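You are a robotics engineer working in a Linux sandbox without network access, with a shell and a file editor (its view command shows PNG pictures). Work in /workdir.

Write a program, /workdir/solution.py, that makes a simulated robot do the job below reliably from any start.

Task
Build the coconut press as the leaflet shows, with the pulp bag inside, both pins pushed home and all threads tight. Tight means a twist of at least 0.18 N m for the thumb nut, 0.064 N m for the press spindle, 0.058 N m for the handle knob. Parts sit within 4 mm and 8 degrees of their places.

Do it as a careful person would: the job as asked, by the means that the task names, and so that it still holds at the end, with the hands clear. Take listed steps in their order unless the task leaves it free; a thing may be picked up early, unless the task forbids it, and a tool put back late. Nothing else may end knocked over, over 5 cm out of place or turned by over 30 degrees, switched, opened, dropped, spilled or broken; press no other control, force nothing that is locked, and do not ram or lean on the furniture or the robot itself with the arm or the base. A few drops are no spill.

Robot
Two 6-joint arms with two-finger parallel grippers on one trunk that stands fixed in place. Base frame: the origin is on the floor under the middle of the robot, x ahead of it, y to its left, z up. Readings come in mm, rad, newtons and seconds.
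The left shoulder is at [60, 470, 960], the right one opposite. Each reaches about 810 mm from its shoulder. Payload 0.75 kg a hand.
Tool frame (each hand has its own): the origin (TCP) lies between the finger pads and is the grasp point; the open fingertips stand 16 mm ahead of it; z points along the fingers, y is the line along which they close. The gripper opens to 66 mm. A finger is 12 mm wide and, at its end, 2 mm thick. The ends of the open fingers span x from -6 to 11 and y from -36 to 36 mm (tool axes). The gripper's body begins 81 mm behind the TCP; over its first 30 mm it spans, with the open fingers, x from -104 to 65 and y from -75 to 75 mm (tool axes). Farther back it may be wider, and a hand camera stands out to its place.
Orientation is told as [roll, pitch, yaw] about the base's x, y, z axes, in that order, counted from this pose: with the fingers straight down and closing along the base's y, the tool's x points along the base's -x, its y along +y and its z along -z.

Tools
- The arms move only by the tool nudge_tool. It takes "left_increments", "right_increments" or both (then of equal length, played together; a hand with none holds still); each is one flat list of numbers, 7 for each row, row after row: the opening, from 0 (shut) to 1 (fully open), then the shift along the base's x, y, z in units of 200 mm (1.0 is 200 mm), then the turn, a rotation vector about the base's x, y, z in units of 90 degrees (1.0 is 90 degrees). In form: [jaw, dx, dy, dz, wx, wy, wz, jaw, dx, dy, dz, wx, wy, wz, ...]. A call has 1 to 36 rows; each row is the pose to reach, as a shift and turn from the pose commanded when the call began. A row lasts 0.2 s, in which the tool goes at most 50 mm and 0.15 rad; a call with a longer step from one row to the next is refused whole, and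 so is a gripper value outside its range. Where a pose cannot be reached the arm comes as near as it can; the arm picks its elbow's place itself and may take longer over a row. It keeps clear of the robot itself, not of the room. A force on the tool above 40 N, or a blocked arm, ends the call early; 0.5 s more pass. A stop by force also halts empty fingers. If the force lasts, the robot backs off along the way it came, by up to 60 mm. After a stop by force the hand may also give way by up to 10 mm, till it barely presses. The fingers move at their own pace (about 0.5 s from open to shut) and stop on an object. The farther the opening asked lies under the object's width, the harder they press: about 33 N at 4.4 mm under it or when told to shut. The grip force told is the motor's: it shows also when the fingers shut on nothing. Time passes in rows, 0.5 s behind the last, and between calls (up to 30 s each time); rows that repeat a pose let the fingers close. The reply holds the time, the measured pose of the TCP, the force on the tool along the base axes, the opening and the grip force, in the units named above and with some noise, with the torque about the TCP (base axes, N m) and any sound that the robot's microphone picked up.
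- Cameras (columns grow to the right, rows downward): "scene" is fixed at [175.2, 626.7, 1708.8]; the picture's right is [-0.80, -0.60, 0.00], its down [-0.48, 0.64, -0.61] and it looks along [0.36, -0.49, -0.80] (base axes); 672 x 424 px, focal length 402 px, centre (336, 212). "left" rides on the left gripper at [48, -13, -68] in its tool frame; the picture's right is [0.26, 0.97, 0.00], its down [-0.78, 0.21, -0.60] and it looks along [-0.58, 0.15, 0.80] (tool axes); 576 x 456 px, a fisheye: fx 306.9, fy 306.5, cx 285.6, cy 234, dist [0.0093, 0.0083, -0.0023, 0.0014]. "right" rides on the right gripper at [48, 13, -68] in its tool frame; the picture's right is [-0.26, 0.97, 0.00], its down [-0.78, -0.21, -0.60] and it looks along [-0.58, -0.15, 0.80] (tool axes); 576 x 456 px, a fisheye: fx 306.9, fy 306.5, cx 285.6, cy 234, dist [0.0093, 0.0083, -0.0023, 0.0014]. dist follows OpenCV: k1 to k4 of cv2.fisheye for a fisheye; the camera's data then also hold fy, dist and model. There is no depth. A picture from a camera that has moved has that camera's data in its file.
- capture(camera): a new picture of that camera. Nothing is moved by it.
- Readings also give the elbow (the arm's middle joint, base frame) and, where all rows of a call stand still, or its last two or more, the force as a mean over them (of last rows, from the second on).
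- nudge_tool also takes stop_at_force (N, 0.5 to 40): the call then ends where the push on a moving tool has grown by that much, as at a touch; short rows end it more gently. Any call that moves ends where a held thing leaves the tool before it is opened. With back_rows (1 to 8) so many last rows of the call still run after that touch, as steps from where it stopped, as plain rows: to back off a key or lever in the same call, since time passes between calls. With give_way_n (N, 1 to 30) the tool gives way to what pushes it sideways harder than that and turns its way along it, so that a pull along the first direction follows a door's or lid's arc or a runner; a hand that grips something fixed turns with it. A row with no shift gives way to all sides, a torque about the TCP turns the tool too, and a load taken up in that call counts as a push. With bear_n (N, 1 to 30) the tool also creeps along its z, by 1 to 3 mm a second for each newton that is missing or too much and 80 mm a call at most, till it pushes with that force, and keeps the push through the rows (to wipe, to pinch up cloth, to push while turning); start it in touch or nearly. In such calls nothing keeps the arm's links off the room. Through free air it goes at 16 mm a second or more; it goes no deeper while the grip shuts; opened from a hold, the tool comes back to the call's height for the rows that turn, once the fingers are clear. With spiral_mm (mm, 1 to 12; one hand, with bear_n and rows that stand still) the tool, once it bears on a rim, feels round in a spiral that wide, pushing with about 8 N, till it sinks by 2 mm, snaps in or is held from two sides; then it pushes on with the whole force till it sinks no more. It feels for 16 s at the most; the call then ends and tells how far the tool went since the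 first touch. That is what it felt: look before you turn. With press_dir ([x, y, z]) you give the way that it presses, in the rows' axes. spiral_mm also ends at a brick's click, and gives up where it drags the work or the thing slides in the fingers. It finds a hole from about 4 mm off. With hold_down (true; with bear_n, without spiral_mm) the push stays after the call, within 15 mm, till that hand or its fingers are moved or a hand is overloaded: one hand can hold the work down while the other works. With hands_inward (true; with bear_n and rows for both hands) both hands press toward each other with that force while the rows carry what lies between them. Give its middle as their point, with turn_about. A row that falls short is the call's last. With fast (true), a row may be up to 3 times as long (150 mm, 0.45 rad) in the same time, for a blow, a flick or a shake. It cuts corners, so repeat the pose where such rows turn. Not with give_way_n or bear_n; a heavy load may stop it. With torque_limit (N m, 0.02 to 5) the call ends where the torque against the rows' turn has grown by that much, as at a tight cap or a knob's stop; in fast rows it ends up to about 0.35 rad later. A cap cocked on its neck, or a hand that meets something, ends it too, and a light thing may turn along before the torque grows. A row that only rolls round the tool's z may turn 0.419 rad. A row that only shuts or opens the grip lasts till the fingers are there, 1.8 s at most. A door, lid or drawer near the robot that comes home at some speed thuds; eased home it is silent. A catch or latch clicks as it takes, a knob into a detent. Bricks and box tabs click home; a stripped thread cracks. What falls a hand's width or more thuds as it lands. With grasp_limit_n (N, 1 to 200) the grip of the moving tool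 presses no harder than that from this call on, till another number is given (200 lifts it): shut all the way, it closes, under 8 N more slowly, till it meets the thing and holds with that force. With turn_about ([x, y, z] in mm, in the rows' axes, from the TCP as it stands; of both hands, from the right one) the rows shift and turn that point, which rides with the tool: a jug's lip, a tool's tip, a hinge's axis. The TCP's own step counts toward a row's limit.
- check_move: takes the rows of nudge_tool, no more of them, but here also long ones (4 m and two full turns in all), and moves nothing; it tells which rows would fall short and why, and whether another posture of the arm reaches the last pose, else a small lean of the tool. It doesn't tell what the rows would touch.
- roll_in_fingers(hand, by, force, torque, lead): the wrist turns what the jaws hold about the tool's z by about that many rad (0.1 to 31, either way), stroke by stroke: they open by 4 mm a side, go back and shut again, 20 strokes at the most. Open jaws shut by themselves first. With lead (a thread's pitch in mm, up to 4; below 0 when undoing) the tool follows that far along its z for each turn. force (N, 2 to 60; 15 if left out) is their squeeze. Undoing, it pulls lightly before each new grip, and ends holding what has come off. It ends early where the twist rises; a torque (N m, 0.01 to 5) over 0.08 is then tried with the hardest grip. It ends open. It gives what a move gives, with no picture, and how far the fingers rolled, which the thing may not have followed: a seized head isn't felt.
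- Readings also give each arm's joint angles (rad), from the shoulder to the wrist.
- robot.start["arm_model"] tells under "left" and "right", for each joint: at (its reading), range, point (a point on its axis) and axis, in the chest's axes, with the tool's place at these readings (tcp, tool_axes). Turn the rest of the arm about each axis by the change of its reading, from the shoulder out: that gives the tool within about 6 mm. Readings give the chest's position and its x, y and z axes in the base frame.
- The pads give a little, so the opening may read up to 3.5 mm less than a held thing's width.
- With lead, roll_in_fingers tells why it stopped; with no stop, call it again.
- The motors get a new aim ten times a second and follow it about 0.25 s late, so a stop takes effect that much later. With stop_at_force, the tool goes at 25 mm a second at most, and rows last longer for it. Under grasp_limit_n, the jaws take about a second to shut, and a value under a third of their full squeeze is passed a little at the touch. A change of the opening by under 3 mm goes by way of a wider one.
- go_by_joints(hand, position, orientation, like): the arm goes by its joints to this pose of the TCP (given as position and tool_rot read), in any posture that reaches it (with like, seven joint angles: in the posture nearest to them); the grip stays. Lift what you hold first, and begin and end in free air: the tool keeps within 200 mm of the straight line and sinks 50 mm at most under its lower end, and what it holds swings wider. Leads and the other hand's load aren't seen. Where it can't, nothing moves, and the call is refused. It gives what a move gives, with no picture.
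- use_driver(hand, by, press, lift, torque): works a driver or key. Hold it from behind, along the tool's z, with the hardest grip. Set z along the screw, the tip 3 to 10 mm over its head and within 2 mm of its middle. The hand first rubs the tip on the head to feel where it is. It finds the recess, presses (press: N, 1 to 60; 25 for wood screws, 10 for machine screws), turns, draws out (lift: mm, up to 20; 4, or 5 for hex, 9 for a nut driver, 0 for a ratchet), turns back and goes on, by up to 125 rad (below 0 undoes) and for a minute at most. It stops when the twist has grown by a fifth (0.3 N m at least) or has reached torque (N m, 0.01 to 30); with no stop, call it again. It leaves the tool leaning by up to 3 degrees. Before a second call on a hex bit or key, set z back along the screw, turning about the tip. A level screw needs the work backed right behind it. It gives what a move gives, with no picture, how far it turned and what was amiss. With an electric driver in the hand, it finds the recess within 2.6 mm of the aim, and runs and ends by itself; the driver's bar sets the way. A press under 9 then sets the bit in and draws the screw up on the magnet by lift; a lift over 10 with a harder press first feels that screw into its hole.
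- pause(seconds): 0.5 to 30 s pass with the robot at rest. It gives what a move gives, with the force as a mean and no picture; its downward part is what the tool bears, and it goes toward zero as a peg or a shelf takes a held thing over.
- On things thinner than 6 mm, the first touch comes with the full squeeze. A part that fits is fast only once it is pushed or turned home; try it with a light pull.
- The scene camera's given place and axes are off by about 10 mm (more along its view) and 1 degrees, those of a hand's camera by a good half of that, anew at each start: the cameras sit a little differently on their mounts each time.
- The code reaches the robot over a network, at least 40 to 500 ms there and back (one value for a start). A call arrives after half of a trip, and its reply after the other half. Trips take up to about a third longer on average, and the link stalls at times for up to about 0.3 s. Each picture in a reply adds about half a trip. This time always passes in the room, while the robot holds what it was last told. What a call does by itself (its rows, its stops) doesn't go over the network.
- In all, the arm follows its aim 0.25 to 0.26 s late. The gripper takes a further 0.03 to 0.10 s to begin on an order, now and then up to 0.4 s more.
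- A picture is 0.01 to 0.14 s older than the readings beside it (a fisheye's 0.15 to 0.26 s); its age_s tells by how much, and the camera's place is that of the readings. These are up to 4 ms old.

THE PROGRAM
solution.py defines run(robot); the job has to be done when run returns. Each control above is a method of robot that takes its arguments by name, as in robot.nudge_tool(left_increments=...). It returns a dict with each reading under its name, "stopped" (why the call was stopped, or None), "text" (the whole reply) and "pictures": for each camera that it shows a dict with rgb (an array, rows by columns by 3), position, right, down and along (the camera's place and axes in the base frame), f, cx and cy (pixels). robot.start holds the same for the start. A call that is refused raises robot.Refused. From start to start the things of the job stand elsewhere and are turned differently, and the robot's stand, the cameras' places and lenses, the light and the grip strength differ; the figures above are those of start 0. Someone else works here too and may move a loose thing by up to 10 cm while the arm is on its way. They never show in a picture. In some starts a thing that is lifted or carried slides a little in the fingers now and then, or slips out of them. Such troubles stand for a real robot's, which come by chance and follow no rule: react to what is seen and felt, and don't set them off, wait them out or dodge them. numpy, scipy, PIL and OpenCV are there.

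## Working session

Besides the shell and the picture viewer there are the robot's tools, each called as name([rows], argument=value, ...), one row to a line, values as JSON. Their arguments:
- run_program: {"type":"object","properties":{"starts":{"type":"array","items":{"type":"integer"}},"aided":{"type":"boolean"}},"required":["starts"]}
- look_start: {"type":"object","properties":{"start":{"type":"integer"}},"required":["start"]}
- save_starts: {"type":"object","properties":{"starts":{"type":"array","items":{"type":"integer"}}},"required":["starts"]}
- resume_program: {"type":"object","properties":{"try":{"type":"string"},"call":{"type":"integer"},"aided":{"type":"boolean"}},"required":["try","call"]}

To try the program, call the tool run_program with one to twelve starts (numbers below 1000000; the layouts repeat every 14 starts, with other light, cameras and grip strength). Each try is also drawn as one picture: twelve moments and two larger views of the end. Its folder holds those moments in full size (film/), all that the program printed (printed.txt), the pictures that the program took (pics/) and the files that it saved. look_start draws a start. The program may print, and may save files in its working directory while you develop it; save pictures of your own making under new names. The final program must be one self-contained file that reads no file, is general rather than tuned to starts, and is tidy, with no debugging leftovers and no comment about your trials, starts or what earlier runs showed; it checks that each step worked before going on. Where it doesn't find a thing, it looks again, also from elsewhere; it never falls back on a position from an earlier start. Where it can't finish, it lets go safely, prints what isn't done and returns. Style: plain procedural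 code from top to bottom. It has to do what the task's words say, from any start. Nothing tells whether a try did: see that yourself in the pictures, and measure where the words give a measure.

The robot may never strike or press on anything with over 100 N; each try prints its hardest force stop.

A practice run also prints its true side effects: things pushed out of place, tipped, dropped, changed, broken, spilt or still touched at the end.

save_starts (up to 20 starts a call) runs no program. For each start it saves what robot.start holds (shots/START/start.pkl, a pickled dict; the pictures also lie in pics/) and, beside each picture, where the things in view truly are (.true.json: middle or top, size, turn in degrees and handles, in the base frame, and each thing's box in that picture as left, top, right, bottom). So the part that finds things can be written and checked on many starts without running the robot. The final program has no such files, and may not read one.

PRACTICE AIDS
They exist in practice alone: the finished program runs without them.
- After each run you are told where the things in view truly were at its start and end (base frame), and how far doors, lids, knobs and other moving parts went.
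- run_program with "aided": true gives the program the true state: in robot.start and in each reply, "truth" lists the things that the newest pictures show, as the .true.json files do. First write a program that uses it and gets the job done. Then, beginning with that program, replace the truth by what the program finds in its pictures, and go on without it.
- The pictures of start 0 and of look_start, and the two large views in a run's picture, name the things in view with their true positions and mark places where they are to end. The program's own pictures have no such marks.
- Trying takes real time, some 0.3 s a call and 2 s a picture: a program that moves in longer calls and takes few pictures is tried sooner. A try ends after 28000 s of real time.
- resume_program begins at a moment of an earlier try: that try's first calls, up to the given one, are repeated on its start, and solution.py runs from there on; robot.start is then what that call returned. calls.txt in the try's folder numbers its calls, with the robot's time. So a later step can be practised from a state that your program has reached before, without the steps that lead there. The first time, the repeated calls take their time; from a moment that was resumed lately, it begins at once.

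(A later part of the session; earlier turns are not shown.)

```bash
cd /workdir; cat src/i_build.py
```

```text
# ---------------------------------------------------------------- the steps of the leaflet

def seats(name):
    """The poses at which a part is in its place."""
    kind, base = name.split()[0], levelled(pose('base'), pose('base')[2, 3])
    column = 'column ' + name[-1]
    socket = base @ shift((*SOCKETS[int((name[-1] == '1') == RIG['swapped'])], 0))
    if kind == 'bar':
        tops = [at(pose(n), (0, 0, 175)) for n in ('column 1', 'column 2')]
        return [shift((*np.mean(tops, axis=0)[:2], base[2, 3] + 159.3)) @ turn(2, np.arctan2(*np.subtract(*tops)[1::-1]))]
    if kind == 'handle':
        return [shift(at(pose('spindle'), (0, 0, 73.5)) - 12 * UP) @ turn(2, yaw_of(pose('spindle')) + a) for a in (0, np.pi / 2)]
    return [{'column': lambda: socket @ shift(20.3 * UP),
             'pin': lambda: socket @ shift((0, 20.5, 45.8)) @ turn(0, np.pi / 2),
             'cup': lambda: base @ shift((*CUP_RING, 11)),
             'sieve': lambda: base @ shift((*CUP_RING, 30.5)),
             'pan': lambda: base @ shift((*MIDDLE, 63)),
             'dish': lambda: base @ shift((*MIDDLE, 67.5)),
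             'barrel': lambda: base @ shift((*MIDDLE, 71.5)),
             'bag': lambda: base @ shift((*MIDDLE, 72.5)),
             'disc': lambda: base @ shift((*MIDDLE, 112)),
             'washer': lambda: shift(at(pose(column), 175 * UP) - 18 * UP),
             'nut': lambda: shift(at(pose(column), 175 * UP) - 12 * UP),
             'spindle': lambda: shift(at(pose('bar'), 18 * UP) - FITS[kind][0] * UP),
             'knob': lambda: shift((at(pose('spindle'), 73.5 * UP) + at(pose('handle'), 12 * UP)) / 2)}[kind]()]


def entries(name):
    """The seats, moved sideways to the middle of the part that this one goes into."""
    outer = FITS[name.split()[0]][2][-1]
    if outer not in HAS_PLAY:
        return seats(name)
    mouth = at(pose(outer), shape_of(outer)['level'] * UP)
    return [shift((mouth - T[:3, 3]) * (0.7, 0.7, 0)) @ T for T in seats(name)]


ORDER = ['column 1', 'column 2', 'pin 1', 'pin 2', 'cup', 'sieve', 'pan', 'dish', 'barrel', 'bag', 'disc', 'bar',
         'washer 1', 'washer 2', 'nut 1', 'nut 2', 'spindle', 'handle', 'knob']


def set_down(h, place):
    name = held(h)
    goal = hover(h, lambda: [place], 0, [])
    slide_in(h, goal, 2, 3)
    let_go(h, ARM[h]['width'] + 1)


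def carry(name, h, grasp, width, place):
    pick(h, name, grasp, width)
    set_down(h, place)


def move_aside(name, keep_out=()):
    """Put a part down at another free place."""
    PART[name]['moves'] += 1
    options = [(*best_grasp(name, pose(name), [place], 20 * UP), place) for place in free_spots(name, keep_out)]
    cost, *plan = min(options, key=lambda option: option[0], default=[np.inf])
    if not np.isfinite(cost):
        raise Failed('the %s cannot be moved aside' % name)
    note('clear', name)  #DEV
    carry(name, *plan)


def plan_drag():
    """Poses through which the base best goes toward the robot, between the boards, and the parts that lie in that lane."""
    def remoteness(U):
        points = np.array([(*MIDDLE, 220)] + [(x, y, z) for x, _ in SOCKETS for y, z in ((-25, 46), (33, 190))])
        left, right = [norm(apply(U, points) - SHOULDER[h], axis=1) for h in HANDS]
        return np.exp((np.r_[right[0], np.minimum(left, right)[1:]] - (540, 690, 640, 690, 640)) / 50).sum()

    T = pose('base')
    outlines = {name: apply(pose(name), shape_of(name)['edges'][:, :3]) for name in PART if not PART[name]['lost']}
    near = [name for name in ORDER if name in outlines and norm((pose(name) - T)[:2, 3]) < 400]
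    options = [(remoteness(T) - 0.3, [T, T], [])]
    for change in (0, -9, 9, -18, 18):
        turned = shift(T[:3, 3]) @ turn(2, RIG['first_yaw'] + change * DEG)
        x, y = apply(turned, oblong(112, 99, 0, n=(30, 30))[:, :3]).T[:2]
        sides = outlines['rack'][:, 1].max() + 15 - y.min(), outlines['board'][:, 1].min() - 15 - y.max()
        for margin in np.arange(-6, max(x.min() - RIG['front'], 20), 8):
            for aside in np.linspace(*sides, 6):
                goal = shift((RIG['front'] + margin - x.min(), aside, 0)) @ turned
                lane = [twisted(T, share * twist_between(T, goal)) for share in (0.3, 0.65, 1, 1.1)]
                blocking = [name for name in near if distance(apply(inv(lane), outlines[name]), [box(112, 99, 0, 99)]).min() < 6]
                bother = sum(4 ** PART[name]['moves'] for name in blocking) + abs(change) / 40 + max(18 - margin, 0) / 16
                options.append((remoteness(goal) + bother, lane, blocking))
    return min(options, key=lambda option: option[0])[1:]


def drag_socket(socket, way):
    """Take one socket of the base in the fingers and pull it; the soft arm must be urged well beyond the goal."""
    poses, widths, own = grasps('base')
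    own[np.abs(at(poses[0], PAD)[:, 0] - socket[0]) > 50] = np.inf
    costs = np.array([own + grasp_costs(h, 'base', pose('base'), way * (1 + 30 / norm(way)))[0] for h in HANDS])
    if not np.isfinite(costs.min()):
        return False
    h, grasp, width = HANDS[costs.min(1).argmin()], poses[0, costs.min(0).argmin()], widths[0]
    park(OTHER[h])
    reach_for(h, 'base', grasp, width, 2)
    set_jaw(h, 0)
    goal = tool(h)[:3, 3] + way
    for urge in (12, 18, 23, 28, 33):
        left = goal - tool(h)[:3, 3]
        note('  drag', left)  #DEV
        if left @ way > 5 * norm(way) and ARM[h]['width'] > width - 6:
            glide(h, shift(left * (1 + urge / norm(left))) @ tool(h), 6, True)
    moved = (way + tool(h)[:3, 3] - goal) * (1, 1, 0)
    let_go(h, width + 8)
    PART['base']['T'] = shift(0.8 * moved) @ pose('base')
    PART['base']['doubt'] = True
    locate('base', [pose('base')])
    return True


def draw_base_near():
    """Walk the base toward the robot by its sockets, after moving aside what lies in its way."""
    lane, blocking = plan_drag()
    note('DRAG', pose('base')[:2, 3], lane[-2][:2, 3], RIG['first_yaw'] / DEG, yaw_of(lane[-2]) / DEG)  #DEV
    for name in blocking:
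        move_aside(name, [('base', T) for T in lane])
    sockets = np.c_[SOCKETS, (0, 0)]
    for pull in range(6):
        ways = apply(lane[-2], sockets) - apply(pose('base'), sockets)
        nearest = [min(at(pose('base'), (110 * np.sign(x), y, 0))[0] for y in (-97, 97)) for x, _ in SOCKETS]
        ways[:, 0] = np.maximum(ways[:, 0], RIG['front'] - 12 - (min(nearest) if np.ptp(nearest) > 110 else np.array(nearest)))
        left = norm(ways, axis=1)
        order = [k for k in np.argsort(0.2 * apply(lane[-2], sockets)[:, 0] * (pull == 0) - left) if left[k] > 14 + 2 * pull]
        if not any(drag_socket(SOCKETS[k], ways[k] * min(1, (55 + abs(left[0] - left[1])) / left[k])) for k in order):
            return


def plan_draws(h, name):
    """Search for the fewest pulls at the ends of a long part that bring it within easy reach; it trails and slides round
    what it meets. Yields the first pulls of such ways, best first: the end, its shift and the part's pose afterward."""
    poses, _, own = grasps(name)
    wrists, corner = at(poses[:, own < 2.3], -WRIST_TO_TCP * UP).reshape(-1, 3), shape_of(name)['edges'][:, :3].max(0)
    outline, T, flat = oblong(*corner[:2] - 2, 0, n=(36, 3))[:, :3], pose(name), np.array([1, 1j, 0])
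    level = TABLE + 10 * (T[2, 3] > TABLE + 4.5)
    taken = gaps_to_room(np.insert(MAP, 2, level + 3, axis=2).reshape(-1, 1, 3), 0, (name,)).min(0) < 0

    def placed(points, middle, axis):
        return middle[..., None] + axis[..., None] * (points @ flat)

    def overlap(middle, axis, points=outline):
        cell = (placed(points, middle, axis) - complex(*MAP[0, 0])) / CELL + 0.5 + 0.5j
        return taken[np.ravel_multi_index(np.int32([cell.real, cell.imag]), MAP.shape[:2], mode='clip')].sum(-1)

    def stretch(middle, axis):
        far = np.hypot(np.abs(placed(wrists, middle - SHOULDER[h] @ flat, axis)), level + wrists[:, 2] - SHOULDER[h][2])
        return np.maximum(far.min(1), REACH - 50) + 30 * (overlap(middle, axis, outline * (0.3, 2.2, 0)) > 0)

    ends, ways = np.repeat([-0.85, 0.85], 24) * corner[0], np.outer([35, 80] * 2, np.exp(1j * DEG * ROUND[::2])).ravel()
    middle, axis, first, results = T[None, :3, 3] @ flat, np.exp([1j * yaw_of(T)]), np.array([-1]), {}
    allowed = 1.5 * overlap(middle, axis)[0]
    for _ in range(6 * (stretch(middle, axis)[0] > REACH - 25)):
        points = middle[:, None] + axis[:, None] * ends
        farthest = np.abs([points - SHOULDER[h] @ flat + share * ways for share in (0, 1)]).max(0)
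        state, pull = np.nonzero((farthest < 765) & (np.cos(np.angle(ways / ends / axis[:, None])) > -0.5))
        axis, point, first = axis[state], points[state, pull], np.where(first[state] < 0, pull, first[state])
        for _ in range(6):
            point = point + ways[pull] / 7
            axes = np.exp(1j * (np.angle(axis + ways[pull] / 9 / ends[pull])[:, None] + (0, -0.04, 0.04)))
            free = overlap(point[:, None] - ends[pull, None] * axes, axes) <= allowed
            axis, point, pull, first = [each[free.any(1)] for each in (np.choose(free.argmax(1), axes.T), point, pull, first)]
        middle = point - ends[pull] * axis
        results = results or dict(zip(first, shift(np.c_[middle.real, middle.imag, 0 * first + T[2, 3]]) @ turn(2, np.angle(axis))))
        far = stretch(middle, axis)
        order = np.argsort(far)
        for k in dict.fromkeys(first[order][far[order] < REACH - 22]):
            yield np.array([ends[k], 0, corner[2]]), (ways[k] * flat.conj()).real, results[k]
        cells = np.c_[middle.real / 30, middle.imag / 30, np.angle(axis) / 0.25][order].round()
        unlike = order[np.sort(np.unique(cells, axis=0, return_index=True)[1])[:400]]
        middle, axis, first = middle[unlike], axis[unlike], first[unlike]


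def draw_by_end(h, name, local, way, result):
    """Pull one end of a long part over the table, with the shut fingertips on it. Tells whether the arm could."""
    heading, tilt = np.array(np.meshgrid(ROUND, ANY_TILT)).reshape(2, -1) * DEG
    tools = tool_pose((0, 0, 0), heading, tilt) @ shift(-np.c_[3 + 4 * np.sign(tilt), 0 * tilt, 16 + 0 * tilt])
    steps = at(pose(name), local) + [-5 * UP, 25 * UP, way - 5 * UP, way + 25 * UP]
    cost = sum(effort(h, shift(step) @ tools, 0, (name,)) for step in steps) + tilt ** 2
    if cost.min() > 9:
        return False
    note('DRAW', name, cost.min(), local, way)  #DEV
    park(OTHER[h])
    set_jaw(h, 30)
    travel(h, shift(steps[1]) @ tools[cost.argmin()])
    if spot(sight(h), name, 2, 5):
        T = shift(at(pose(name), local)) @ tools[cost.argmin()]
        set_jaw(h, 0)
        glide(h, shift(2 * UP) @ T, 5)
        steps = [share * way - 13 * UP for share in np.linspace(0, 1, 16)] + [way, way + 15 * UP, way + 30 * UP]
        send(h, inverse(h, shift(steps[:1] + steps) @ T)[0])
        set_jaw(h, 40)
        jog_boards(pose(name)[:3, 3], 9)
    locate(name, [result, pose(name)])
    return True


def pair_up(kind):
    """Of two like parts, let the one farther left go to the socket farther left."""
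    one, two = kind + ' 1', kind + ' 2'
    if (pose(one) - pose(two))[1, 3] * (seats('column 1')[0] - seats('column 2')[0])[1, 3] < 0:
        PART[one], PART[two] = PART[two], PART[one]


def plan_fetch(name):
    """The cheapest way to get the part into a hand that can put it in its place: cost, function and arguments."""
    kind, goals = name.split()[0], seats(name)
    lift = goals[0][:3, 2] * (FITS[kind][0] + 20)
    watch = 'base' if 'base' in FITS[kind][2] else None
    cost, h, grasp, width = best_grasp(name, pose(name), goals, lift, watch)
    plans = [(cost, pick, (h, name, grasp, width))]
    if cost > 7 and kind not in ('bag', *SMALL):
        cost, *plan = plan_hand_over(name, goals, lift, watch)
        plans.append((cost + 1, hand_over, (name, *plan)))
    if cost > 7 and kind not in ('column', 'pin', 'spindle'):
        for place in free_spots(name):
            first, second = best_grasp(name, pose(name), [place], 20 * UP), best_grasp(name, place, goals, lift, watch)
            plans.append((max(first[0], second[0]) + 2 + 0.1 * second[0], carry, (name, *first[1:], place)))
    return min(plans, key=lambda plan: plan[0])


def clear_the_way(name):
    """Move aside the loose part that keeps the hands most from this one, or from its place."""
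    places = [pose(name), seats(name)[0]]
    loose = [other for other in ORDER if other != name and not PART[other]['built'] and not PART[other]['lost']]
    loose = sorted(loose, key=lambda other: min(norm((pose(other) - T)[:2, 3]) for T in places) - 2 * shape_of(other)['radius'])[:4]
    for other in loose:
        PART[other]['lost'] = True
        cost = plan_fetch(name)[0]
        if cost < 12:
            break
    for each in loose:
        PART[each]['lost'] = False
    if loose and cost < 12:
        move_aside(other, [('unknown', shift((*T[:2, 3], TABLE))) for T in places + [pose(other)]])


def fetch(name):
    """Get the part into a hand that can put it in its place."""
    h = nearer_hand(name)
    if HOLDS[name.split()[0]][0] is ROUND:
        alike = pose(name) @ turn(2, np.arange(0, 15, 5) * DEG)
        PART[name]['T'] = min(alike, key=lambda T: max(np.min(grasp_costs(h, name, T, 45 * UP) + grasps(name)[2]), 3))
    for draws in range(7 * (name in ('bar', 'handle'))):
        is_easy = np.min(grasp_costs(h, name, pose(name), 45 * UP) + grasps(name)[2]) < 5 + draws
        if is_easy or not any(draw_by_end(h, name, *pull) for pull in plan_draws(h, name)):
            break
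    for _ in range(3):
        cost, action, arguments = plan_fetch(name)
        if cost > 15:
            clear_the_way(name)
            cost, action, arguments = plan_fetch(name)
        note('PLAN', name, cost, action.__name__)  #DEV
        if np.isfinite(cost):
            action(*arguments)
        if PART[name]['holder']:
            return PART[name]['holder']
    raise Failed('no hand can take the %s to its place' % name)


def misfit(name):
    """How far a part is from its place: sideways, along its axis, and by angle."""
    off = inv(seats(name)[0]) @ pose(name)
    middle = at(off, (0, 0, shape_of(name)['edges'][:, 2].max() / 2))
    return norm(middle[:2]), off[2, 3], np.hypot(np.arccos(min(off[2, 2], 1)), (name == 'pan') * yaw_of(off))


def is_seated(name):
    """Whether the part is in its place, or on its thread. Parts that have play there are held to a closer measure."""
    kind, (aside, along, angle) = name.split()[0], misfit(name)
    most_aside, most_angle = (3, 7 * DEG) if kind in HAS_PLAY else (7, 16 * DEG)
    return (not PART[name]['holder'] and aside < most_aside and angle < most_angle
            and -6 < along < (FITS[kind][0] - 1.5 if kind in THREADS else 3.5))


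def eyes_on(name):
    return [h for h in HANDS if norm((tool(h) - pose(name))[:3, 3]) < 260]


def settle(h, goal):
    """Centre a part that has play in its place; it first nudges the one round it to the middle, if that stands aside."""
    name = held(h)
    guides = FITS[name][2]
    for eye in eyes_on(name):
        look(sight(eye), name, guides, 0.7, 2)
    way = (seats(name)[0] - pose(name))[:3, 3] * (1, 1, 0)
    nudge = (seats(name)[0] - entries(name)[0])[:3, 3]
    ways = [way + 3.7 * nudge / norm(nudge), way] if name in ('barrel', 'disc') and norm(nudge) > 1.4 else [way]
    note('  settle', way, nudge / 0.7)  #DEV
    if len(ways) > 1 or norm(way) > 0.9:
        here = shift((pose(name) - goal)[:3, 3] + 1.2 * UP) @ goal @ inv(PART[name]['T'])
        for way in ways:
            trim(h, shift(way) @ here, PART[name]['T'][:3, 3], 0.6, UP)


def inspect(name):
    """Look at a part that a hand has just let go of, from elsewhere if need be."""
    seen = False
    for eye in eyes_on(name):
        seen |= spot(sight(eye), name, 0.3 if seen else 1.5, 4)
    if not seen and not spot(glance(pose(name)[:3, 3], 1)[0], name, 2, 4):
        PART[name]['doubt'] = True
        raise Failed('the %s is not seen where it was put' % name)


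def install(name):
    """Bring a part to its place; the other hand's camera helps with parts that hide their place, and after a failure."""
    kind = name.split()[0]
    depth, _, guides = FITS[kind]
    if name == 'handle' and not PART[name]['holder']:
        find_square()
    h = PART[name]['holder'] or fetch(name)
    PART[name]['tries'] += 1
    goal = hover(h, lambda: entries(name), depth, [guide.replace('#', name[-1]) for guide in guides],
                 kind in ('column', 'pin', 'bag', 'disc', 'bar', 'knob') or PART[name]['tries'] > 1, kind in THREADS)
    try:
        if kind in THREADS:
            start_thread(h, goal)
        elif kind in HAS_PLAY:
            slide_in(h, goal, 1.5, 3.5)
            settle(h, goal)
        else:
            slide_in(h, goal, 6 if kind == 'pin' else 3, 3.5)
            seen = is_held(sight(h), name)
            note('  inside', seen, offset(h, goal))  #DEV
            if norm(offset(h, goal)[:2]) > 9 or (kind == 'column' and not seen):
                raise Failed('the %s went beside its place' % name)
    except Failed:
        if held(h):
            glide(h, shift((depth + 15 - offset(h, goal)[2]) * goal[:3, 2]) @ tool(h), 5, True)
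        raise
    let_go(h, ARM[h]['width'] + 1)
    inspect(name)
    note('PLACED', name, *misfit(name)[:2], misfit(name)[2] / DEG)  #DEV
    if not is_seated(name):
        PART[name]['doubt'] = True
        raise Failed('the %s does not sit in its place' % name)


def screw(name):
    """Turn the part home, stroke by stroke, till it feels tight in two grips running."""
    pitch, part, snug, done = THREADS[name.split()[0]][0], PART[name], False, False
    h, grasp, width, start, end = best_stroke(name, (pose(name)[2, 3], seats(name)[0][2, 3]))
    note('STROKE', h, np.arccos(-grasp[2, 2]) / DEG, (start - end) / DEG)  #DEV
    middle, drift = at(grasp, PAD), np.zeros(3)
    park(OTHER[h])
    stand_upright(name, middle, start)
    reach_for(h, name, grasp, width)
    for _ in range(60):
        stand_upright(name, middle, start)
        drift = np.clip(drift + 0.4 * (at(pose(name), middle) - at(tool(h), PAD)), (-2, -2, -3), 2)
        trim(h, pose(name) @ grasp, PAD, 2.1 if part['slack'] > 2 else 1.4, 0.8 * UP)
        angle, tight = stroke(h, name, grasp, start, end, max(part['slack'], (misfit(name)[1] - 3) * 2 * np.pi / pitch))
        note('  stroke', pose(name)[:3, 3] - (0, 0, TABLE), misfit(name)[1], (start - angle) / DEG, part['slack'])  #DEV
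        part.update(T=shift(pitch * (angle - start) / (2 * np.pi) * UP) @ pose(name), slack=part['slack'] + angle - start)
        snug, done = tight, snug and tight and start - angle < 0.9
        if done:
            break
        set_jaw(h, gape(width))
        swing(h, pose(name)[:3, 3], grasp, angle, start, drift)
        spot(sight(h), name, 1, 3)
    let_go(h, width)
    inspect(name)
    note('TIGHT', name, done, *misfit(name), part['slack'] / 2 / np.pi)  #DEV
    if not done or misfit(name)[1] > 3.5:
        raise Failed('the %s did not come tight in its place' % name)


def stand_upright(name, pivot, yaw):
    """A round part on its thread stands upright, and may be taken as turned to any angle."""
    PART[name]['T'] = shift(at(pose(name), pivot)) @ turn(2, yaw) @ shift(-pivot)


def find_square():
    """Turn the spindle's pose to the faces of its square, as close pictures show them."""
    yaws, matches, pics = np.arange(0, 90, 5) * DEG, 0, []
    for _ in range(3):
        pics.append(look_at(at(pose('spindle'), 68 * UP), 55, unlike=pics))
        if spot(steadied(pics[-1]), 'spindle', 0.5, 2):
            cov = np.diag([0.3, 0.3, 0.3, 0.002, 0.002, 0.01]) ** 2
            matches += np.array([fit(pics[-1:], 'square', pose('spindle') @ turn(2, yaw), cov)[2] for yaw in yaws]) ** 3
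    mean = np.sum(matches * np.exp(4j * yaws))
    if not mean:
        raise Failed('the square of the spindle was not seen')
    PART['spindle']['T'] = pose('spindle') @ turn(2, np.angle(mean) / 4)
    note('SQUARE', yaw_of(pose('spindle')) / DEG, np.int32(100 * matches))  #DEV


def recover():
    """After a failure, the base may have been pushed; empty hands open and rise."""
    if 'base' in PART:
        slacken('base', 1)
    for h in HANDS:
        ARM[h]['exact'] = False
        if not held(h) and tool(h)[2, 3] < 1020:
            set_jaw(h, max(ARM[h]['width'] + 8, 30))
            glide(h, backed(tool(h), 25), 5, True)


def build_in(name):
    """One step of the leaflet."""
    if not is_seated(name):
        install(name)
    PART[name]['built'] = True
    if name.startswith('column'):
        tie(name, seats(name)[0], (0.4, 0.4, 0.6, 0.005, 0.005, 0.02))
    if name.split()[0] in THREADS:
        RIG.get('check', lambda *a: 0)('screw ' + name)  #DEV
        screw(name)


def likely_poses(name):
    """Where to begin looking for a part: where it was, or below if it fell, or in its place if it was near that."""
    T = pose(name)
    poses = [levelled(T, ground(T[None, :2, 3])[0]) if PART[name]['lost'] else T]
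    return seats(name) + poses if PART[name]['tries'] and misfit(name)[0] < 15 else poses


def persist(step, *arguments):
    """Do a step; after a failure, look again for what is in doubt and try anew."""
    for attempt in range(8):
        try:
            if attempt:
                recover()
            for name, part in list(PART.items()):
                if part['doubt'] or (part['lost'] and name in arguments):
                    if name.startswith('washer') and not part['doubt'] and not RIG.get('uncovered'):
                        move_aside('handle', [('handle', pose('handle'))])
                        RIG['uncovered'] = True
                    if not locate(name, likely_poses(name) if part['doubt'] else ()) and name in arguments:
                        raise Failed('the %s was not found' % name)
            return step(*arguments)
        except (Failed, RIG['robot'].Refused, ValueError, IndexError, cv2.error) as trouble:
            note('FAILED', trouble, '' if isinstance(trouble, Failed) else __import__('traceback').format_exc().replace('\n', '|')[-700:])  #DEV
            reason = str(trouble)
    raise Failed(reason)


def stand_clear():
    for h in HANDS:
        if held(h):
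            lay_down(h)
    for h in sorted(HANDS, key=lambda h: -tool(h)[2, 3]):
        park(h)


def run(robot):
    start_up(robot)
    to_do = list(ORDER)
    try:
        persist(take_stock)
        RIG['check']('drag')  #DEV
        persist(draw_base_near)
        RIG['drawn'] = 1  #DEV
        for name in ORDER:
            RIG['check'](name)  #DEV
            if name.endswith('1'):
                pair_up(name[:-2])
            persist(build_in, name)
            PART[name]['tight'] = True  #DEV
            to_do.remove(name)
    except Failed as trouble:
        print('Stopped: %s. Not done: %s.' % (trouble, ', '.join(to_do)))
        recover()
    try:
        persist(stand_clear)
    except Failed as trouble:
        print('The hands are not clear: %s.' % trouble)
```

```bash
cd /workdir/dev; ./L 035_112 100 260 'drag|LOCATE|DRAG|clear' | cut -c1-220 | head -40; echo; ./L 035_113 0 9999 'FAILED|PLACED|PLAN|DRAG|clear|TIGHT' | cut -c1-200 | head -90
```

```text
108 LOCATE knob 0.67 [488.8 -114.4 752.4] 0.04
114 CHECKPOINT drag cpu 85.90
114 DRAG [612.1 31.] [468.6 -4.9] 6.74 -2.26
114 clear bag
136 clear washer 2
161 clear knob
205 drag [-60.6 -8.7 -0.]
207 drag [-43.2 -14.5 -0.5]
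208 drag [-7.6 -11.4 -1.7]
209 drag [-6.9 -1.3 -1.]
210 drag [6.5 -3.9 -1.5]
225 LOCATE base 0.70 [550.2 36.2 741.4] 1.00
232 drag [-71.2 -15.6 0.7]
233 drag [-17.7 -13.5 -1.2]
234 drag [-13.4 -8. -1.3]
235 drag [-10.7 -5.6 -1.3]
236 drag [-7. -3.6 -1.2]
251 LOCATE base 0.73 [492.3 35.3 741.3] 1.00

107 DRAG [521.6 37.6] [421.5 6.1] -91.09 -91.09
107 clear cup
128 clear bag
154 clear nut 1
174 clear knob
269 PLAN column 1 4.83 hand_over
326 PLACED column 1 1.06 -0.38 0.33
326 PLAN column 2 1.75 pick
376 PLACED column 2 0.86 -1.01 0.31
376 PLAN pin 1 4.45 pick
420 FAILED the pin 1 does not go in 
465 FAILED the pin 1 does not go in 
518 PLACED pin 1 6.19 -0.50 4.34
518 PLAN pin 2 2.90 pick
566 FAILED the pin 2 does not go in 
603 FAILED the pin 2 does not go in 
646 PLACED pin 2 9.98 -0.46 0.24
646 FAILED the pin 2 does not sit in its place 
665 PLAN pin 2 3.96 pick
714 FAILED the pin 2 went beside its place 
758 PLACED pin 2 6.39 -2.22 1.82
758 PLAN cup 1.71 pick
790 PLACED cup 0.76 0.19 1.06
790 PLAN sieve 2.23 pick
817 PLACED sieve 1.39 -0.94 0.05
817 PLAN pan 2.45 pick
862 PLACED pan 1.59 1.06 0.19
862 PLAN dish 2.51 pick
894 PLACED dish 2.71 0.92 0.25
894 PLAN barrel 1.66 pick
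929 PLACED barrel 1.25 2.13 0.13
929 PLAN bag 1.78 pick
983 PLACED bag 1.53 0.61 0.68
983 PLAN disc 1.93 pick
1029 PLACED disc 1.37 -0.26 0.82
1092 PLAN bar 9.42 pick
1147 PLACED bar 1.28 -0.51 0.15
1147 PLAN washer 1 4.50 pick
1196 FAILED the washer 1 does not go in 
1205 FAILED the washer 1 swung in the fingers 
1238 FAILED the washer 1 does not go in 
1275 FAILED the washer 1 does not go in 
1311 FAILED the washer 1 does not go in 
1339 FAILED the washer 1 does not go in 
1372 FAILED the washer 1 does not go in 
1406 FAILED the washer 1 does not go in 
```

```bash
cd /workdir/dev; ./L 035_114 0 9999 'FAILED|PLACED|PLAN|DRAG|clear|hole' | cut -c1-260 | head -50; echo; ./L 035_122 0 9999 'FAILED|PLACED|PLAN|DRAG|clear|TIGHT|KNOB|SWIVEL' | cut -c1-200 | tail -50
```

```text
87 hole -0.46 -0.36
87 hole 0.02 2.24
161 DRAG [514. 13.5] [418.8 6.5] -87.89 -87.89
161 clear bag
263 PLAN column 1 2.53 pick
305 PLACED column 1 0.50 -1.15 0.14
305 PLAN column 2 4.71 hand_over
370 PLACED column 2 0.50 0.91 0.42
370 PLAN pin 1 2.60 pick
415 FAILED the pin 1 does not go in 
454 FAILED the pin 1 does not go in 
491 FAILED the pin 1 does not go in 
527 FAILED the pin 1 does not go in 
538 FAILED the pin 1 could not be put in as it was held 
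551 PLAN pin 1 3.12 pick
601 FAILED the pin 1 does not go in 
638 FAILED the pin 1 does not go in 
670 FAILED the pin 1 does not go in 

330 PLAN pin 1 4.83 pick
373 PLACED pin 1 0.71 -0.87 1.79
373 PLAN pin 2 2.24 pick
424 PLACED pin 2 1.09 -1.38 1.57
424 PLAN cup 1.69 pick
454 PLACED cup 0.60 0.69 0.26
454 PLAN sieve 2.16 pick
491 PLACED sieve 1.24 -0.62 0.22
491 PLAN pan 2.44 pick
531 PLACED pan 1.39 0.78 0.98
531 PLAN dish 2.45 pick
565 PLACED dish 0.73 0.83 0.06
565 PLAN barrel 1.56 pick
601 PLACED barrel 1.44 0.91 0.14
601 PLAN bag 1.97 pick
643 PLACED bag 0.99 0.45 1.26
643 PLAN disc 1.64 pick
706 PLACED disc 2.26 -0.73 5.72
807 PLAN bar 12.48 hand_over
885 PLACED bar 0.99 -0.98 0.47
885 PLAN washer 1 4.62 pick
889 FAILED the washer 1 has moved 
891 PLAN washer 1 4.91 pick
926 PLACED washer 1 2.34 0.30 1.99
926 PLAN washer 2 2.83 pick
929 FAILED the washer 2 has moved 
931 PLAN washer 2 3.13 pick
962 PLACED washer 2 1.10 -1.22 0.25
962 PLAN nut 1 2.14 pick
1003 PLACED nut 1 2.47 6.49 0.34
1083 TIGHT nut 1 True 3.29 -0.49 0.02 -0.25
1083 PLAN nut 2 3.39 pick
1117 PLACED nut 2 1.12 6.91 0.62
1218 TIGHT nut 2 True 0.54 -0.38 0.00 -0.32
1218 PLAN spindle 2.09 pick
1221 FAILED the spindle has moved 
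1223 PLAN spindle 2.09 pick
1259 PLACED spindle 0.36 15.37 0.47
1361 TIGHT spindle True 0.73 0.11 0.00 -0.12
1369 PLAN handle 4.72 pick
1398 PLACED handle 1.30 -1.84 1.13
1398 PLAN knob 2.94 pick
1436 FAILED the knob does not go in 
1470 FAILED the knob does not go in 
1507 FAILED the knob does not go in 
1546 FAILED the knob does not go in 
1585 FAILED the knob does not go in 
1620 FAILED the knob does not go in 
1656 FAILED the knob does not go in 
1690 FAILED the knob does not go in 
```

```bash
cd /workdir; cat src/g_hold.py
```

```text
# ---------------------------------------------------------------- choosing a grasp, and taking hold

BACK_OFF = 45.
ROUND, TWOFOLD, ONE_WAY = np.arange(0, 360, 15), (0, 180), (0,)
STEEP, ANY_TILT = np.arange(-45, 46, 5), np.arange(-70, 71, 5)


def hold(point, heading, width, cost=0., lean=0):
    """point: where the fingertips' lowest corner goes. lean: how far the fingers close off level. In degrees."""
    return shift(point) @ turn(2, heading * DEG) @ turn(0, lean * DEG), width, cost


def rim(radius, z, wall, angles=(90,), cost=0.):
    return [hold((radius * np.cos(a * DEG), radius * np.sin(a * DEG), z), a + way, wall, cost)
            for a in angles for way in (-90, 90)]


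# For each kind: the turns that leave it alike, the tilts of the tool, the squeeze in N, and the holds.
HOLDS = {
    'base': (ONE_WAY, STEEP, 200, [hold((*c, 32), a, 30) for c in SOCKETS for a in (0, 90, 180, 270)]),
    'column': (TWOFOLD, np.arange(-100, 101, 10), 200,
               [hold((0, 0, z), a, 14, abs(z - 70) / 60) for z in (52, 70, 90, 110, 122) for a in (0, 90)]),
    'pin': (ROUND, np.r_[-140:-19:5, 20:141:5], 200, [hold((0, 0, z), 0, 16, abs(z - 44) / 15) for z in (35, 44, 49)]),
    'cup': (ROUND, ANY_TILT, 15, [hold((0, 0, 16), 0, 53)] + rim(26, 16, 1.5, cost=1.5)),
    'sieve': (ROUND, ANY_TILT, 15, [hold((0, 0, 11), 0, 56.2)] + rim(26.5, 12, 3.2, cost=1)),
    'pan': (ONE_WAY, STEEP, 200, rim(57.4, 8, 1.8, range(-45, 226, 15))),
    'dish': (ROUND, STEEP, 200, rim(51.75, 15, 1.5)),
    'barrel': (ROUND, STEEP, 200, rim(46.45, 52, 1.7)),
    'bag': (ROUND, ANY_TILT, 200, [hold((0, 0, 42), 0, 16)]),
    'disc': (ROUND, ANY_TILT, 200, [hold((0, 0, 22), 0, 32)]),
    'bar': (TWOFOLD, ANY_TILT, 200, [hold((x, 0, 2.5 + 0.3 * abs(lean)), 0, 30, (x / 25) ** 2 + abs(lean) / 4, lean)
                                     for x in range(-45, 46, 15) for lean in (-15, -8, 0, 8, 15)]),
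    'washer': (ROUND, ANY_TILT, 20, [hold((0, 0, 0.7), 0, 21.6)]),
    'nut': (ROUND, np.arange(-90, 91, 5), 20, [hold((0, 0, 2), 0, 27.4)]),
    'spindle': (ROUND, np.arange(-130, 131, 5), 200,
                [hold((0, 0, 47), 0, 26.2), hold((0, 0, 52), 0, 26.2, 0.5), hold((0, 0, 22), 0, 13.8, 1.5)]),
    'handle': (TWOFOLD, ANY_TILT, 200, [hold((0, 0, 1.5), 0, 23.4)] + [
        hold((x, 0, 1.5 + 0.2 * abs(lean)), 0, 14, abs(x) / 50 + abs(lean) / 4, lean)
        for x in (-45, -25, 25, 45) for lean in (-15, 0, 15)]),
    'knob': (ROUND, np.arange(-100, 101, 5), 20, [hold((0, 0, 3), 0, 24)]),
}


def grasps(name):
    """Tool poses in the part's frame, by like turn and by grasp, with each grasp's width and cost."""
    kind = name.split()[0]
    turns, tilts, _, holds = HOLDS[kind]
    places, widths, costs = zip(*holds)
    tilts = tilts * DEG
    rise = np.outer((16 - PAD[2]) * np.abs(np.cos(tilts)) + 5 * np.abs(np.sin(tilts)), UP)
    poses = np.vstack([place @ tool_pose(rise, 0, tilts) @ shift(-PAD) for place in places])
    slant = {'pin': 0.7 * (tilts < 0), 'column': 1.5 * np.cos(tilts - 0.1) ** 4}.get(kind, np.minimum(2.5 * tilts ** 2, 4))
    return turn(2, np.multiply(turns, DEG))[:, None] @ poses, np.repeat(widths, len(tilts)), np.add.outer(costs, slant).ravel()


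def gape(width):
    return min(width + 13, FULL_OPEN)


def backed(T, far, upward=True):
    """Tool poses drawn back, and up in the plane between the fingers."""
    way = upward * (UP - T[..., :3, 1] * T[..., 2:3, 1]) - T[..., :3, 2]
    return shift(far * way / (norm(way, axis=-1, keepdims=True) + 1e-9)) @ T


def approach(h, T, far):
    """Poses on the way to a grasp: straight along the fingers in the air, steeply down where the arm cannot go back."""
    steep = np.isinf(strain(h, backed(T, BACK_OFF)))[..., None]
    return backed(T, far, 0 if held(OTHER[h]) else 1 + 7 * steep)


def grasp_costs(h, name, T, lift, watch=None):
    """The cost of each grasp for coming to the part at that pose, and for moving it from there by lift."""
    poses, widths, _ = grasps(name)
    costs, part = np.zeros(poses.shape[:2]), PART[name]
    PART[name] = dict(part, T=T, holder=None, lost=False)
    for width in set(widths):
        tools = (T @ poses[:, widths == width]).reshape(-1, 4, 4)
        cost = effort(h, tools, width + 7)
        coming = [(0.5, approach(h, tools, far), gape(width), ()) for far in (12, BACK_OFF)]
        going = [(share, shift(part_way * lift) @ tools, width, (name,)) for share, part_way in ((0.3, 0.5), (0.5, 1))]
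        for share, U, opening, skip in coming + going:
            fine = np.isfinite(cost)
            cost[fine] += share * effort(h, U[fine], opening, skip)
        if watch:
            cost[fine] += blindness(h, shift(0.8 * lift) @ tools[fine], watch)
        costs[:, widths == width] = cost.reshape(len(poses), -1)
    PART[name] = part
    return costs


def goal_costs(h, name, goals, lift, watch):
    """The cost of each grasp at the best of the goals. A part gripped aslant may roll flat between the pads."""
    places = np.array([place for place, _, _ in HOLDS[name.split()[0]][3]])
    level = np.argmin(norm(places[:, None] - places, axis=(2, 3)) + 1000 * np.abs(places[:, 2, 1]), axis=1)
    costs = np.min([grasp_costs(h, name, goal, lift, watch).min(0) for goal in goals], axis=0).reshape(len(places), -1)
    return np.maximum(costs, costs[level]).ravel()


def reach_for(h, name, grasp, width, tolerance=1.):
    """Bring the open fingers round the part, looking at it on the way."""
    set_jaw(h, max(gape(width), 40))
    expected = pose(name) @ grasp
    travel(h, approach(h, expected, BACK_OFF))
    for far in (BACK_OFF, 17):
        if far < BACK_OFF:
            set_jaw(h, gape(width))
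            glide(h, approach(h, pose(name) @ grasp, far))
        if not spot(sight(h), name, far / 25, far / 10) and far == BACK_OFF:
            PART['base']['doubt'], PART[name]['doubt'] = PART[name]['built'], not PART[name]['holder']
            raise Failed('the %s is not where it was' % name)
        if norm(at(pose(name) @ grasp, PAD) - at(expected, PAD)) > 12:
            raise Failed('the %s has moved' % name)
    T = pose(name) @ grasp
    glide(h, T, 5)
    trim(h, T, PAD, tolerance)


def grip(h, name, grasp, width):
    """Shut the fingers on the part, which settles between them."""
    off = twist_between(np.eye(4), inv(tool(h) @ shift(PAD)) @ pose(name) @ grasp @ shift(PAD)) * (1, 0, 1, 0, 1, 0)
    set_jaw(h, 0, HOLDS[name.split()[0]][2])
    note('grip', name, ARM[h]['width'], width, off[:3])  #DEV
    if not -4.5 < ARM[h]['width'] - width < (7 if width < 5 else 3):
        let_go(h, width)
        PART[name]['doubt'] = True
        raise Failed('the fingers missed the %s' % name)
    put(name, twisted(shift(PAD), off) @ shift(-PAD) @ inv(grasp), (0.3, 0.3, 0.3, 0, 0, 0), h)
    loosen(name, np.array([0.7, 1.3 * (width < 5), 0.7, 0.02, 0.03, 0.02]) + abs(grasp[2, 1]) * np.array([6, 6, 6, 0.6, 0, 0.5]), PAD)
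    PART[name].update(width=min(ARM[h]['width'], width), built=False)


def lose(name):
    put(name, pose(name), LOOSE)
    PART[name].update(lost=True, doubt=True)
    raise Failed('the %s slipped out of the fingers' % name)


def has_swung(pic, name):
    """Whether a squat part has swung between the pads; its hold is then corrected. Its own hand sees only a full swing."""
    h = PART[name]['holder']
    if name.split()[0] not in ('nut', 'knob'):
        return False
    if pic['hand'] == h:
        poses = shift((4, 0, 12)) @ turn(1, (-np.pi / 2, np.pi / 2)) @ shift(-7.5 * UP)
        spread, margin, least = LOOSE, 0.08, 0.78
    else:
        poses = shift(PAD) @ turn(1, np.array([-66, -44, -22, 22, 44, 66]) * DEG) @ shift(-PAD) @ PART[name]['T']
        spread, margin, least = np.array([2, 1.5, 2, 0.02, 0.12, 0.02]), 0.2, 0.66
    root = np.kron(np.eye(2), tool(h)[:3, :3]) * spread
    near = [T for T in poses if T[:3, 2] @ PART[name]['T'][:3, 2] > -0.3]
    match, _, T = ranked([fit([pic], name, tool(h) @ T, root @ root.T)[::-1] for T in near])[0]
    if match < max(measure(pic, name)[0] + margin, least):
        return False
    note('SWIVEL', name, match)  #DEV
    put(name, inv(tool(h)) @ T, LOOSE / 3, h)
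    return True


def is_held(pic, name):
    """Feel for the part in the fingers and look at it: it may have slid or swung."""
    if ARM[pic['hand']]['width'] < PART[name]['width'] - 4:
        return False
    has_swung(pic, name)
    return spot(pic, name, 1.5, 4) or spot(pic, name, 7)


def check_hold(h):
    """Make sure that the hand still has its part. Gives the picture."""
    name, pic = held(h), sight(h)
    if not is_held(pic, name) and ARM[h]['width'] < max(PART[name]['width'] - 4, 3):
        lose(name)
    return pic


def let_go(h, width, far=BACK_OFF):
    """Open the fingers and draw them back."""
    if held(h):
        put(held(h), pose(held(h)), LOOSE * (0.5, 0.5, 0.5, 0.3, 0.3, 0.3))
    T = tool(h)
    slacken('base', 0.7 * (norm((T - pose('base'))[:2, 3]) < 150))
    set_jaw(h, width + 8)
    glide(h, approach(h, T, 18), 5)
    set_jaw(h, max(gape(width), 30))
    glide(h, approach(h, T, far))


def jog_boards(point, mm):
    """The boards are light: work at that point may shift them by about so much."""
    for name in ('rack', 'board'):
        loosen(name, mm * FLAT * (distance(apply(inv(pose(name)), point[None]), shape_of(name)['solids']) < 60))


def pick(h, name, grasp, width):
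    """Take a part and lift it clear; a pin is shaken first, as its slot may cling to it."""
    park(OTHER[h])
    reach_for(h, name, grasp, width)
    PART[name]['origin'] = pose(name)
    grip(h, name, grasp, width)
    T, (aside, along, _) = tool(h), misfit(name) if PART[name]['tries'] else (np.inf,) * 3
    way = seats(name)[0][:3, 2] * max(FITS[name.split()[0]][0] + 18 - along, 15) if aside < 8 else 43 * UP
    jog_boards(T[:3, 3], 2.5 if name.split()[0] in ('column', 'pin', 'bar', 'handle') else 0.3)
    if name.startswith('pin') and aside > 8:
        shaft, shares = at(pose(name), 20 * UP), np.linspace(0, 1, 13)
        glide(h, shift(9 * UP) @ T, 4, True)
        shake = shift(shaft + np.outer(9 + 3 * shares, UP)) @ turn(2, 0.08 * np.sin(2 * np.pi * shares)) @ shift(-shaft) @ T
        send(h, np.vstack([joints(h), inverse(h, shake[np.isfinite(strain(h, shake))])[0]]))
    for far in np.linspace(0, norm(way), 4 if name.startswith('column') or aside < 8 else 2)[1:]:
        glide(h, shift(far * way / norm(way)) @ T, 6, True)
    if not is_held(sight(h), name) and (name != 'bag' or ARM[h]['width'] < 6):
        glide(h, shift(5 * way / norm(way)) @ T, 6, True)
        lose(name)


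def best_grasp(name, start, goals, lift, watch=None):
    """The cheapest hand and grasp to take the part from start to one of the goals: cost, hand, grasp and width."""
    poses, widths, own = grasps(name)
    options = []
    for h in HANDS:
        cost = grasp_costs(h, name, start, 45 * UP) + own
        if np.isfinite(cost).any():
            cost = cost + goal_costs(h, name, goals, lift, watch)
        i, k = np.unravel_index(cost.argmin(), cost.shape)
        options.append((cost[i, k], h, poses[i, k], widths[k]))
    note('grasp', name, [(o[1], round(float(o[0]), 1), round(np.arccos(-o[2][2, 2]) / DEG)) for o in options])  #DEV
    return min(options, key=lambda option: option[0])


def free_spots(name, keep_out=(), rest=np.eye(4)):
    """Poses on level ground with room for the part and the fingers, where both hands reach them or the nearer one does."""
    spots, form = np.dstack([MAP, ground(MAP)])[::2, ::2], shape_of(name)
    floor, half = spots[..., 2].copy(), int(form['radius'] / CELL / 2) + 4
    room = 3 * np.minimum(spots[..., 0] - RIG['front'] - 4, 550 - np.abs(spots[..., 1] - RIG['wall'] - 630))
    for other, T in [(n, pose(n)) for n, part in PART.items() if n != name and not part['lost']] + list(keep_out):
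        solids = shape_of(other)['solids'][other in ('rack', 'board'):]
        room = np.minimum(room, distance(apply(inv(T), spots), solids - (0, 0, 0, 0, 0, 80, 0)))
    far = [norm(spots - SHOULDER[h], axis=-1) for h in (nearer_hand(name), OTHER[nearer_hand(name)])]
    both, one = np.maximum(*far), np.abs(far[0] - 440)
    yaws, out = np.unique(np.arange(0, 180, 30) * (form['turns'] if rest[2, 2] > 0.99 else 2)), []
    for lie in turn(2, yaws * DEG) @ rest:
        patch = np.zeros((2 * half + 1,) * 2, np.uint8)
        cv2.fillConvexPoly(patch, np.int32(surround(name, lie, 7)[:, 1::-1] / CELL / 2 + half + 0.5), 1)
        gap = cv2.erode(room, patch) * (cv2.dilate(floor, patch) == cv2.erode(floor, patch))
        cost = np.where(gap > 5, 4 * np.maximum(28 - gap, 0), np.inf)
        for aim in [both, one] + [both, both, both, one] * (len(yaws) == 1):
            if np.isfinite(cost.min()):
                best = spots.reshape(-1, 3)[np.argmin(cost + aim)]
                cost[norm(spots - best, axis=-1) < 45] = np.inf
                out.append(shift(best) @ lie)
    return out


def nearer_hand(name):
    return PART[name]['holder'] or min(HANDS, key=lambda h: norm(pose(name)[:3, 3] - SHOULDER[h]))


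def lay_down(h):
    """Lay what the hand holds on a free place, else where it came from; a small part may be let go aslant."""
    name = held(h)
    size = shape_of(name)['radius']
    rest = rests_of(name, True)[-1 if size > 30 else 0]
    places = np.reshape(free_spots(name, (), rest) + [PART[name]['origin']], (-1, 1, 1, 4, 4))
    turns, slants = turn(2, DEG * np.array(HOLDS[name.split()[0]][0]))[:, None], np.linspace(-1, 1, 7)
    swivels = shift(PAD) @ turn(1, slants * min(20 / size, 0.8)) @ shift(-PAD)
    tools = (shift(np.outer(1 + 6 * np.abs(slants), UP)) @ places @ turns @ inv(PART[name]['T']) @ swivels).reshape(-1, 4, 4)
    cost = effort(h, tools, ARM[h]['width'] + 8, (name,)) + strain(h, shift(30 * UP) @ tools)
    cost += np.resize(6 * np.abs(slants), len(cost))
    cost[-len(cost) // len(places):] += 25
    if not np.isfinite(cost).any():
        raise Failed('there is no place to lay down the %s' % name)
    note('LAY', name, cost.min(), tools[cost.argmin()][:3, 3])  #DEV
    park(OTHER[h])
    travel(h, shift(30 * UP) @ tools[cost.argmin()])
    glide(h, tools[cost.argmin()], 5, True)
    let_go(h, ARM[h]['width'] + 1)
    PART[name]['doubt'] = True


def plan_hand_over(name, goals, lift, watch):
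    """A grasp for each hand, and a pose in the air at which the part goes from the one to the other."""
    poses, widths, own = grasps(name)
    meetings = np.tile(np.eye(4), (900, 1, 1))
    meetings[:, :3, :3] = Rotation.random(900, random_state=1).as_matrix()
    meetings = shift((330, 0, 1020)) @ meetings @ shift(-at(poses, PAD).mean((0, 1)))
    behind = np.hstack([at(poses[0], (3, 0, z)) for z in (9, -20)])
    behind[:, [0, 3]] *= len(poses) < 3
    crowding = 4 * np.exp(-norm(behind[:, None] - behind, axis=-1) / 30)
    best = (np.inf,)
    for h in HANDS:
        first = grasp_costs(h, name, pose(name), 45 * UP) + own
        second = goal_costs(OTHER[h], name, goals, lift, watch) + own
        pairs = first.min(0)[:, None] + second
        for k, m in zip(*np.unravel_index(np.argsort(pairs + crowding, axis=None)[:500], pairs.shape)):
            if pairs[k, m] + 1.5 >= best[0]:
                continue
            giving = poses[first[:, k].argmin(), k]
            gaps = np.min([gap_between(hand_balls(h, backed(giving, a, False)[None], widths[k] + 8),
                                       hand_balls(OTHER[h], backed(poses[:, m], b, False), gape(widths[m]) + b / 3))
                           for a, b in ((0, 0), (25, 0), (0, 20), (0, BACK_OFF))], axis=0)
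            for j in np.argsort(-gaps)[:min(np.sum(gaps > 3), 3)]:
                both = (h, giving), (OTHER[h], poses[j, m])
                cost = pairs[k, m] + 4 * np.exp(-gaps[j] / 7) + sum(
                    strain(hand, backed(meetings @ grasp, far, False)) / 2 + 0.2 * (1 + (meetings @ grasp)[:, 2, 2]) ** 2
                    for hand, grasp in both for far in (0, BACK_OFF))
                for i in np.argsort(cost)[:5]:
                    arms = [balls(hand, inverse(hand, meetings[i:i + 1] @ grasp)[0], 30) for hand, grasp in both]
                    if cost[i] < best[0] and min(gaps_to_room(*arm, (name,)).min() for arm in arms) > 25 and gap_between(*arms) > -3:
                        best = cost[i], h, giving, widths[k], meetings[i], poses[j, m], widths[m]
                        note('  meet', cost[i], gaps[j], at(giving, PAD), giving[:3, 2], at(poses[j, m], PAD), poses[j, m][:3, 2])  #DEV
    return best


def hand_over(name, h, giving, first_width, meeting, taking, width):
    pick(h, name, giving, first_width)
    travel(h, meeting @ inv(PART[name]['T']))
    check_hold(h)
    reach_for(OTHER[h], name, taking, width)
    grip(OTHER[h], name, taking, width)
    let_go(h, first_width)
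    park(h)
    check_hold(OTHER[h])
```

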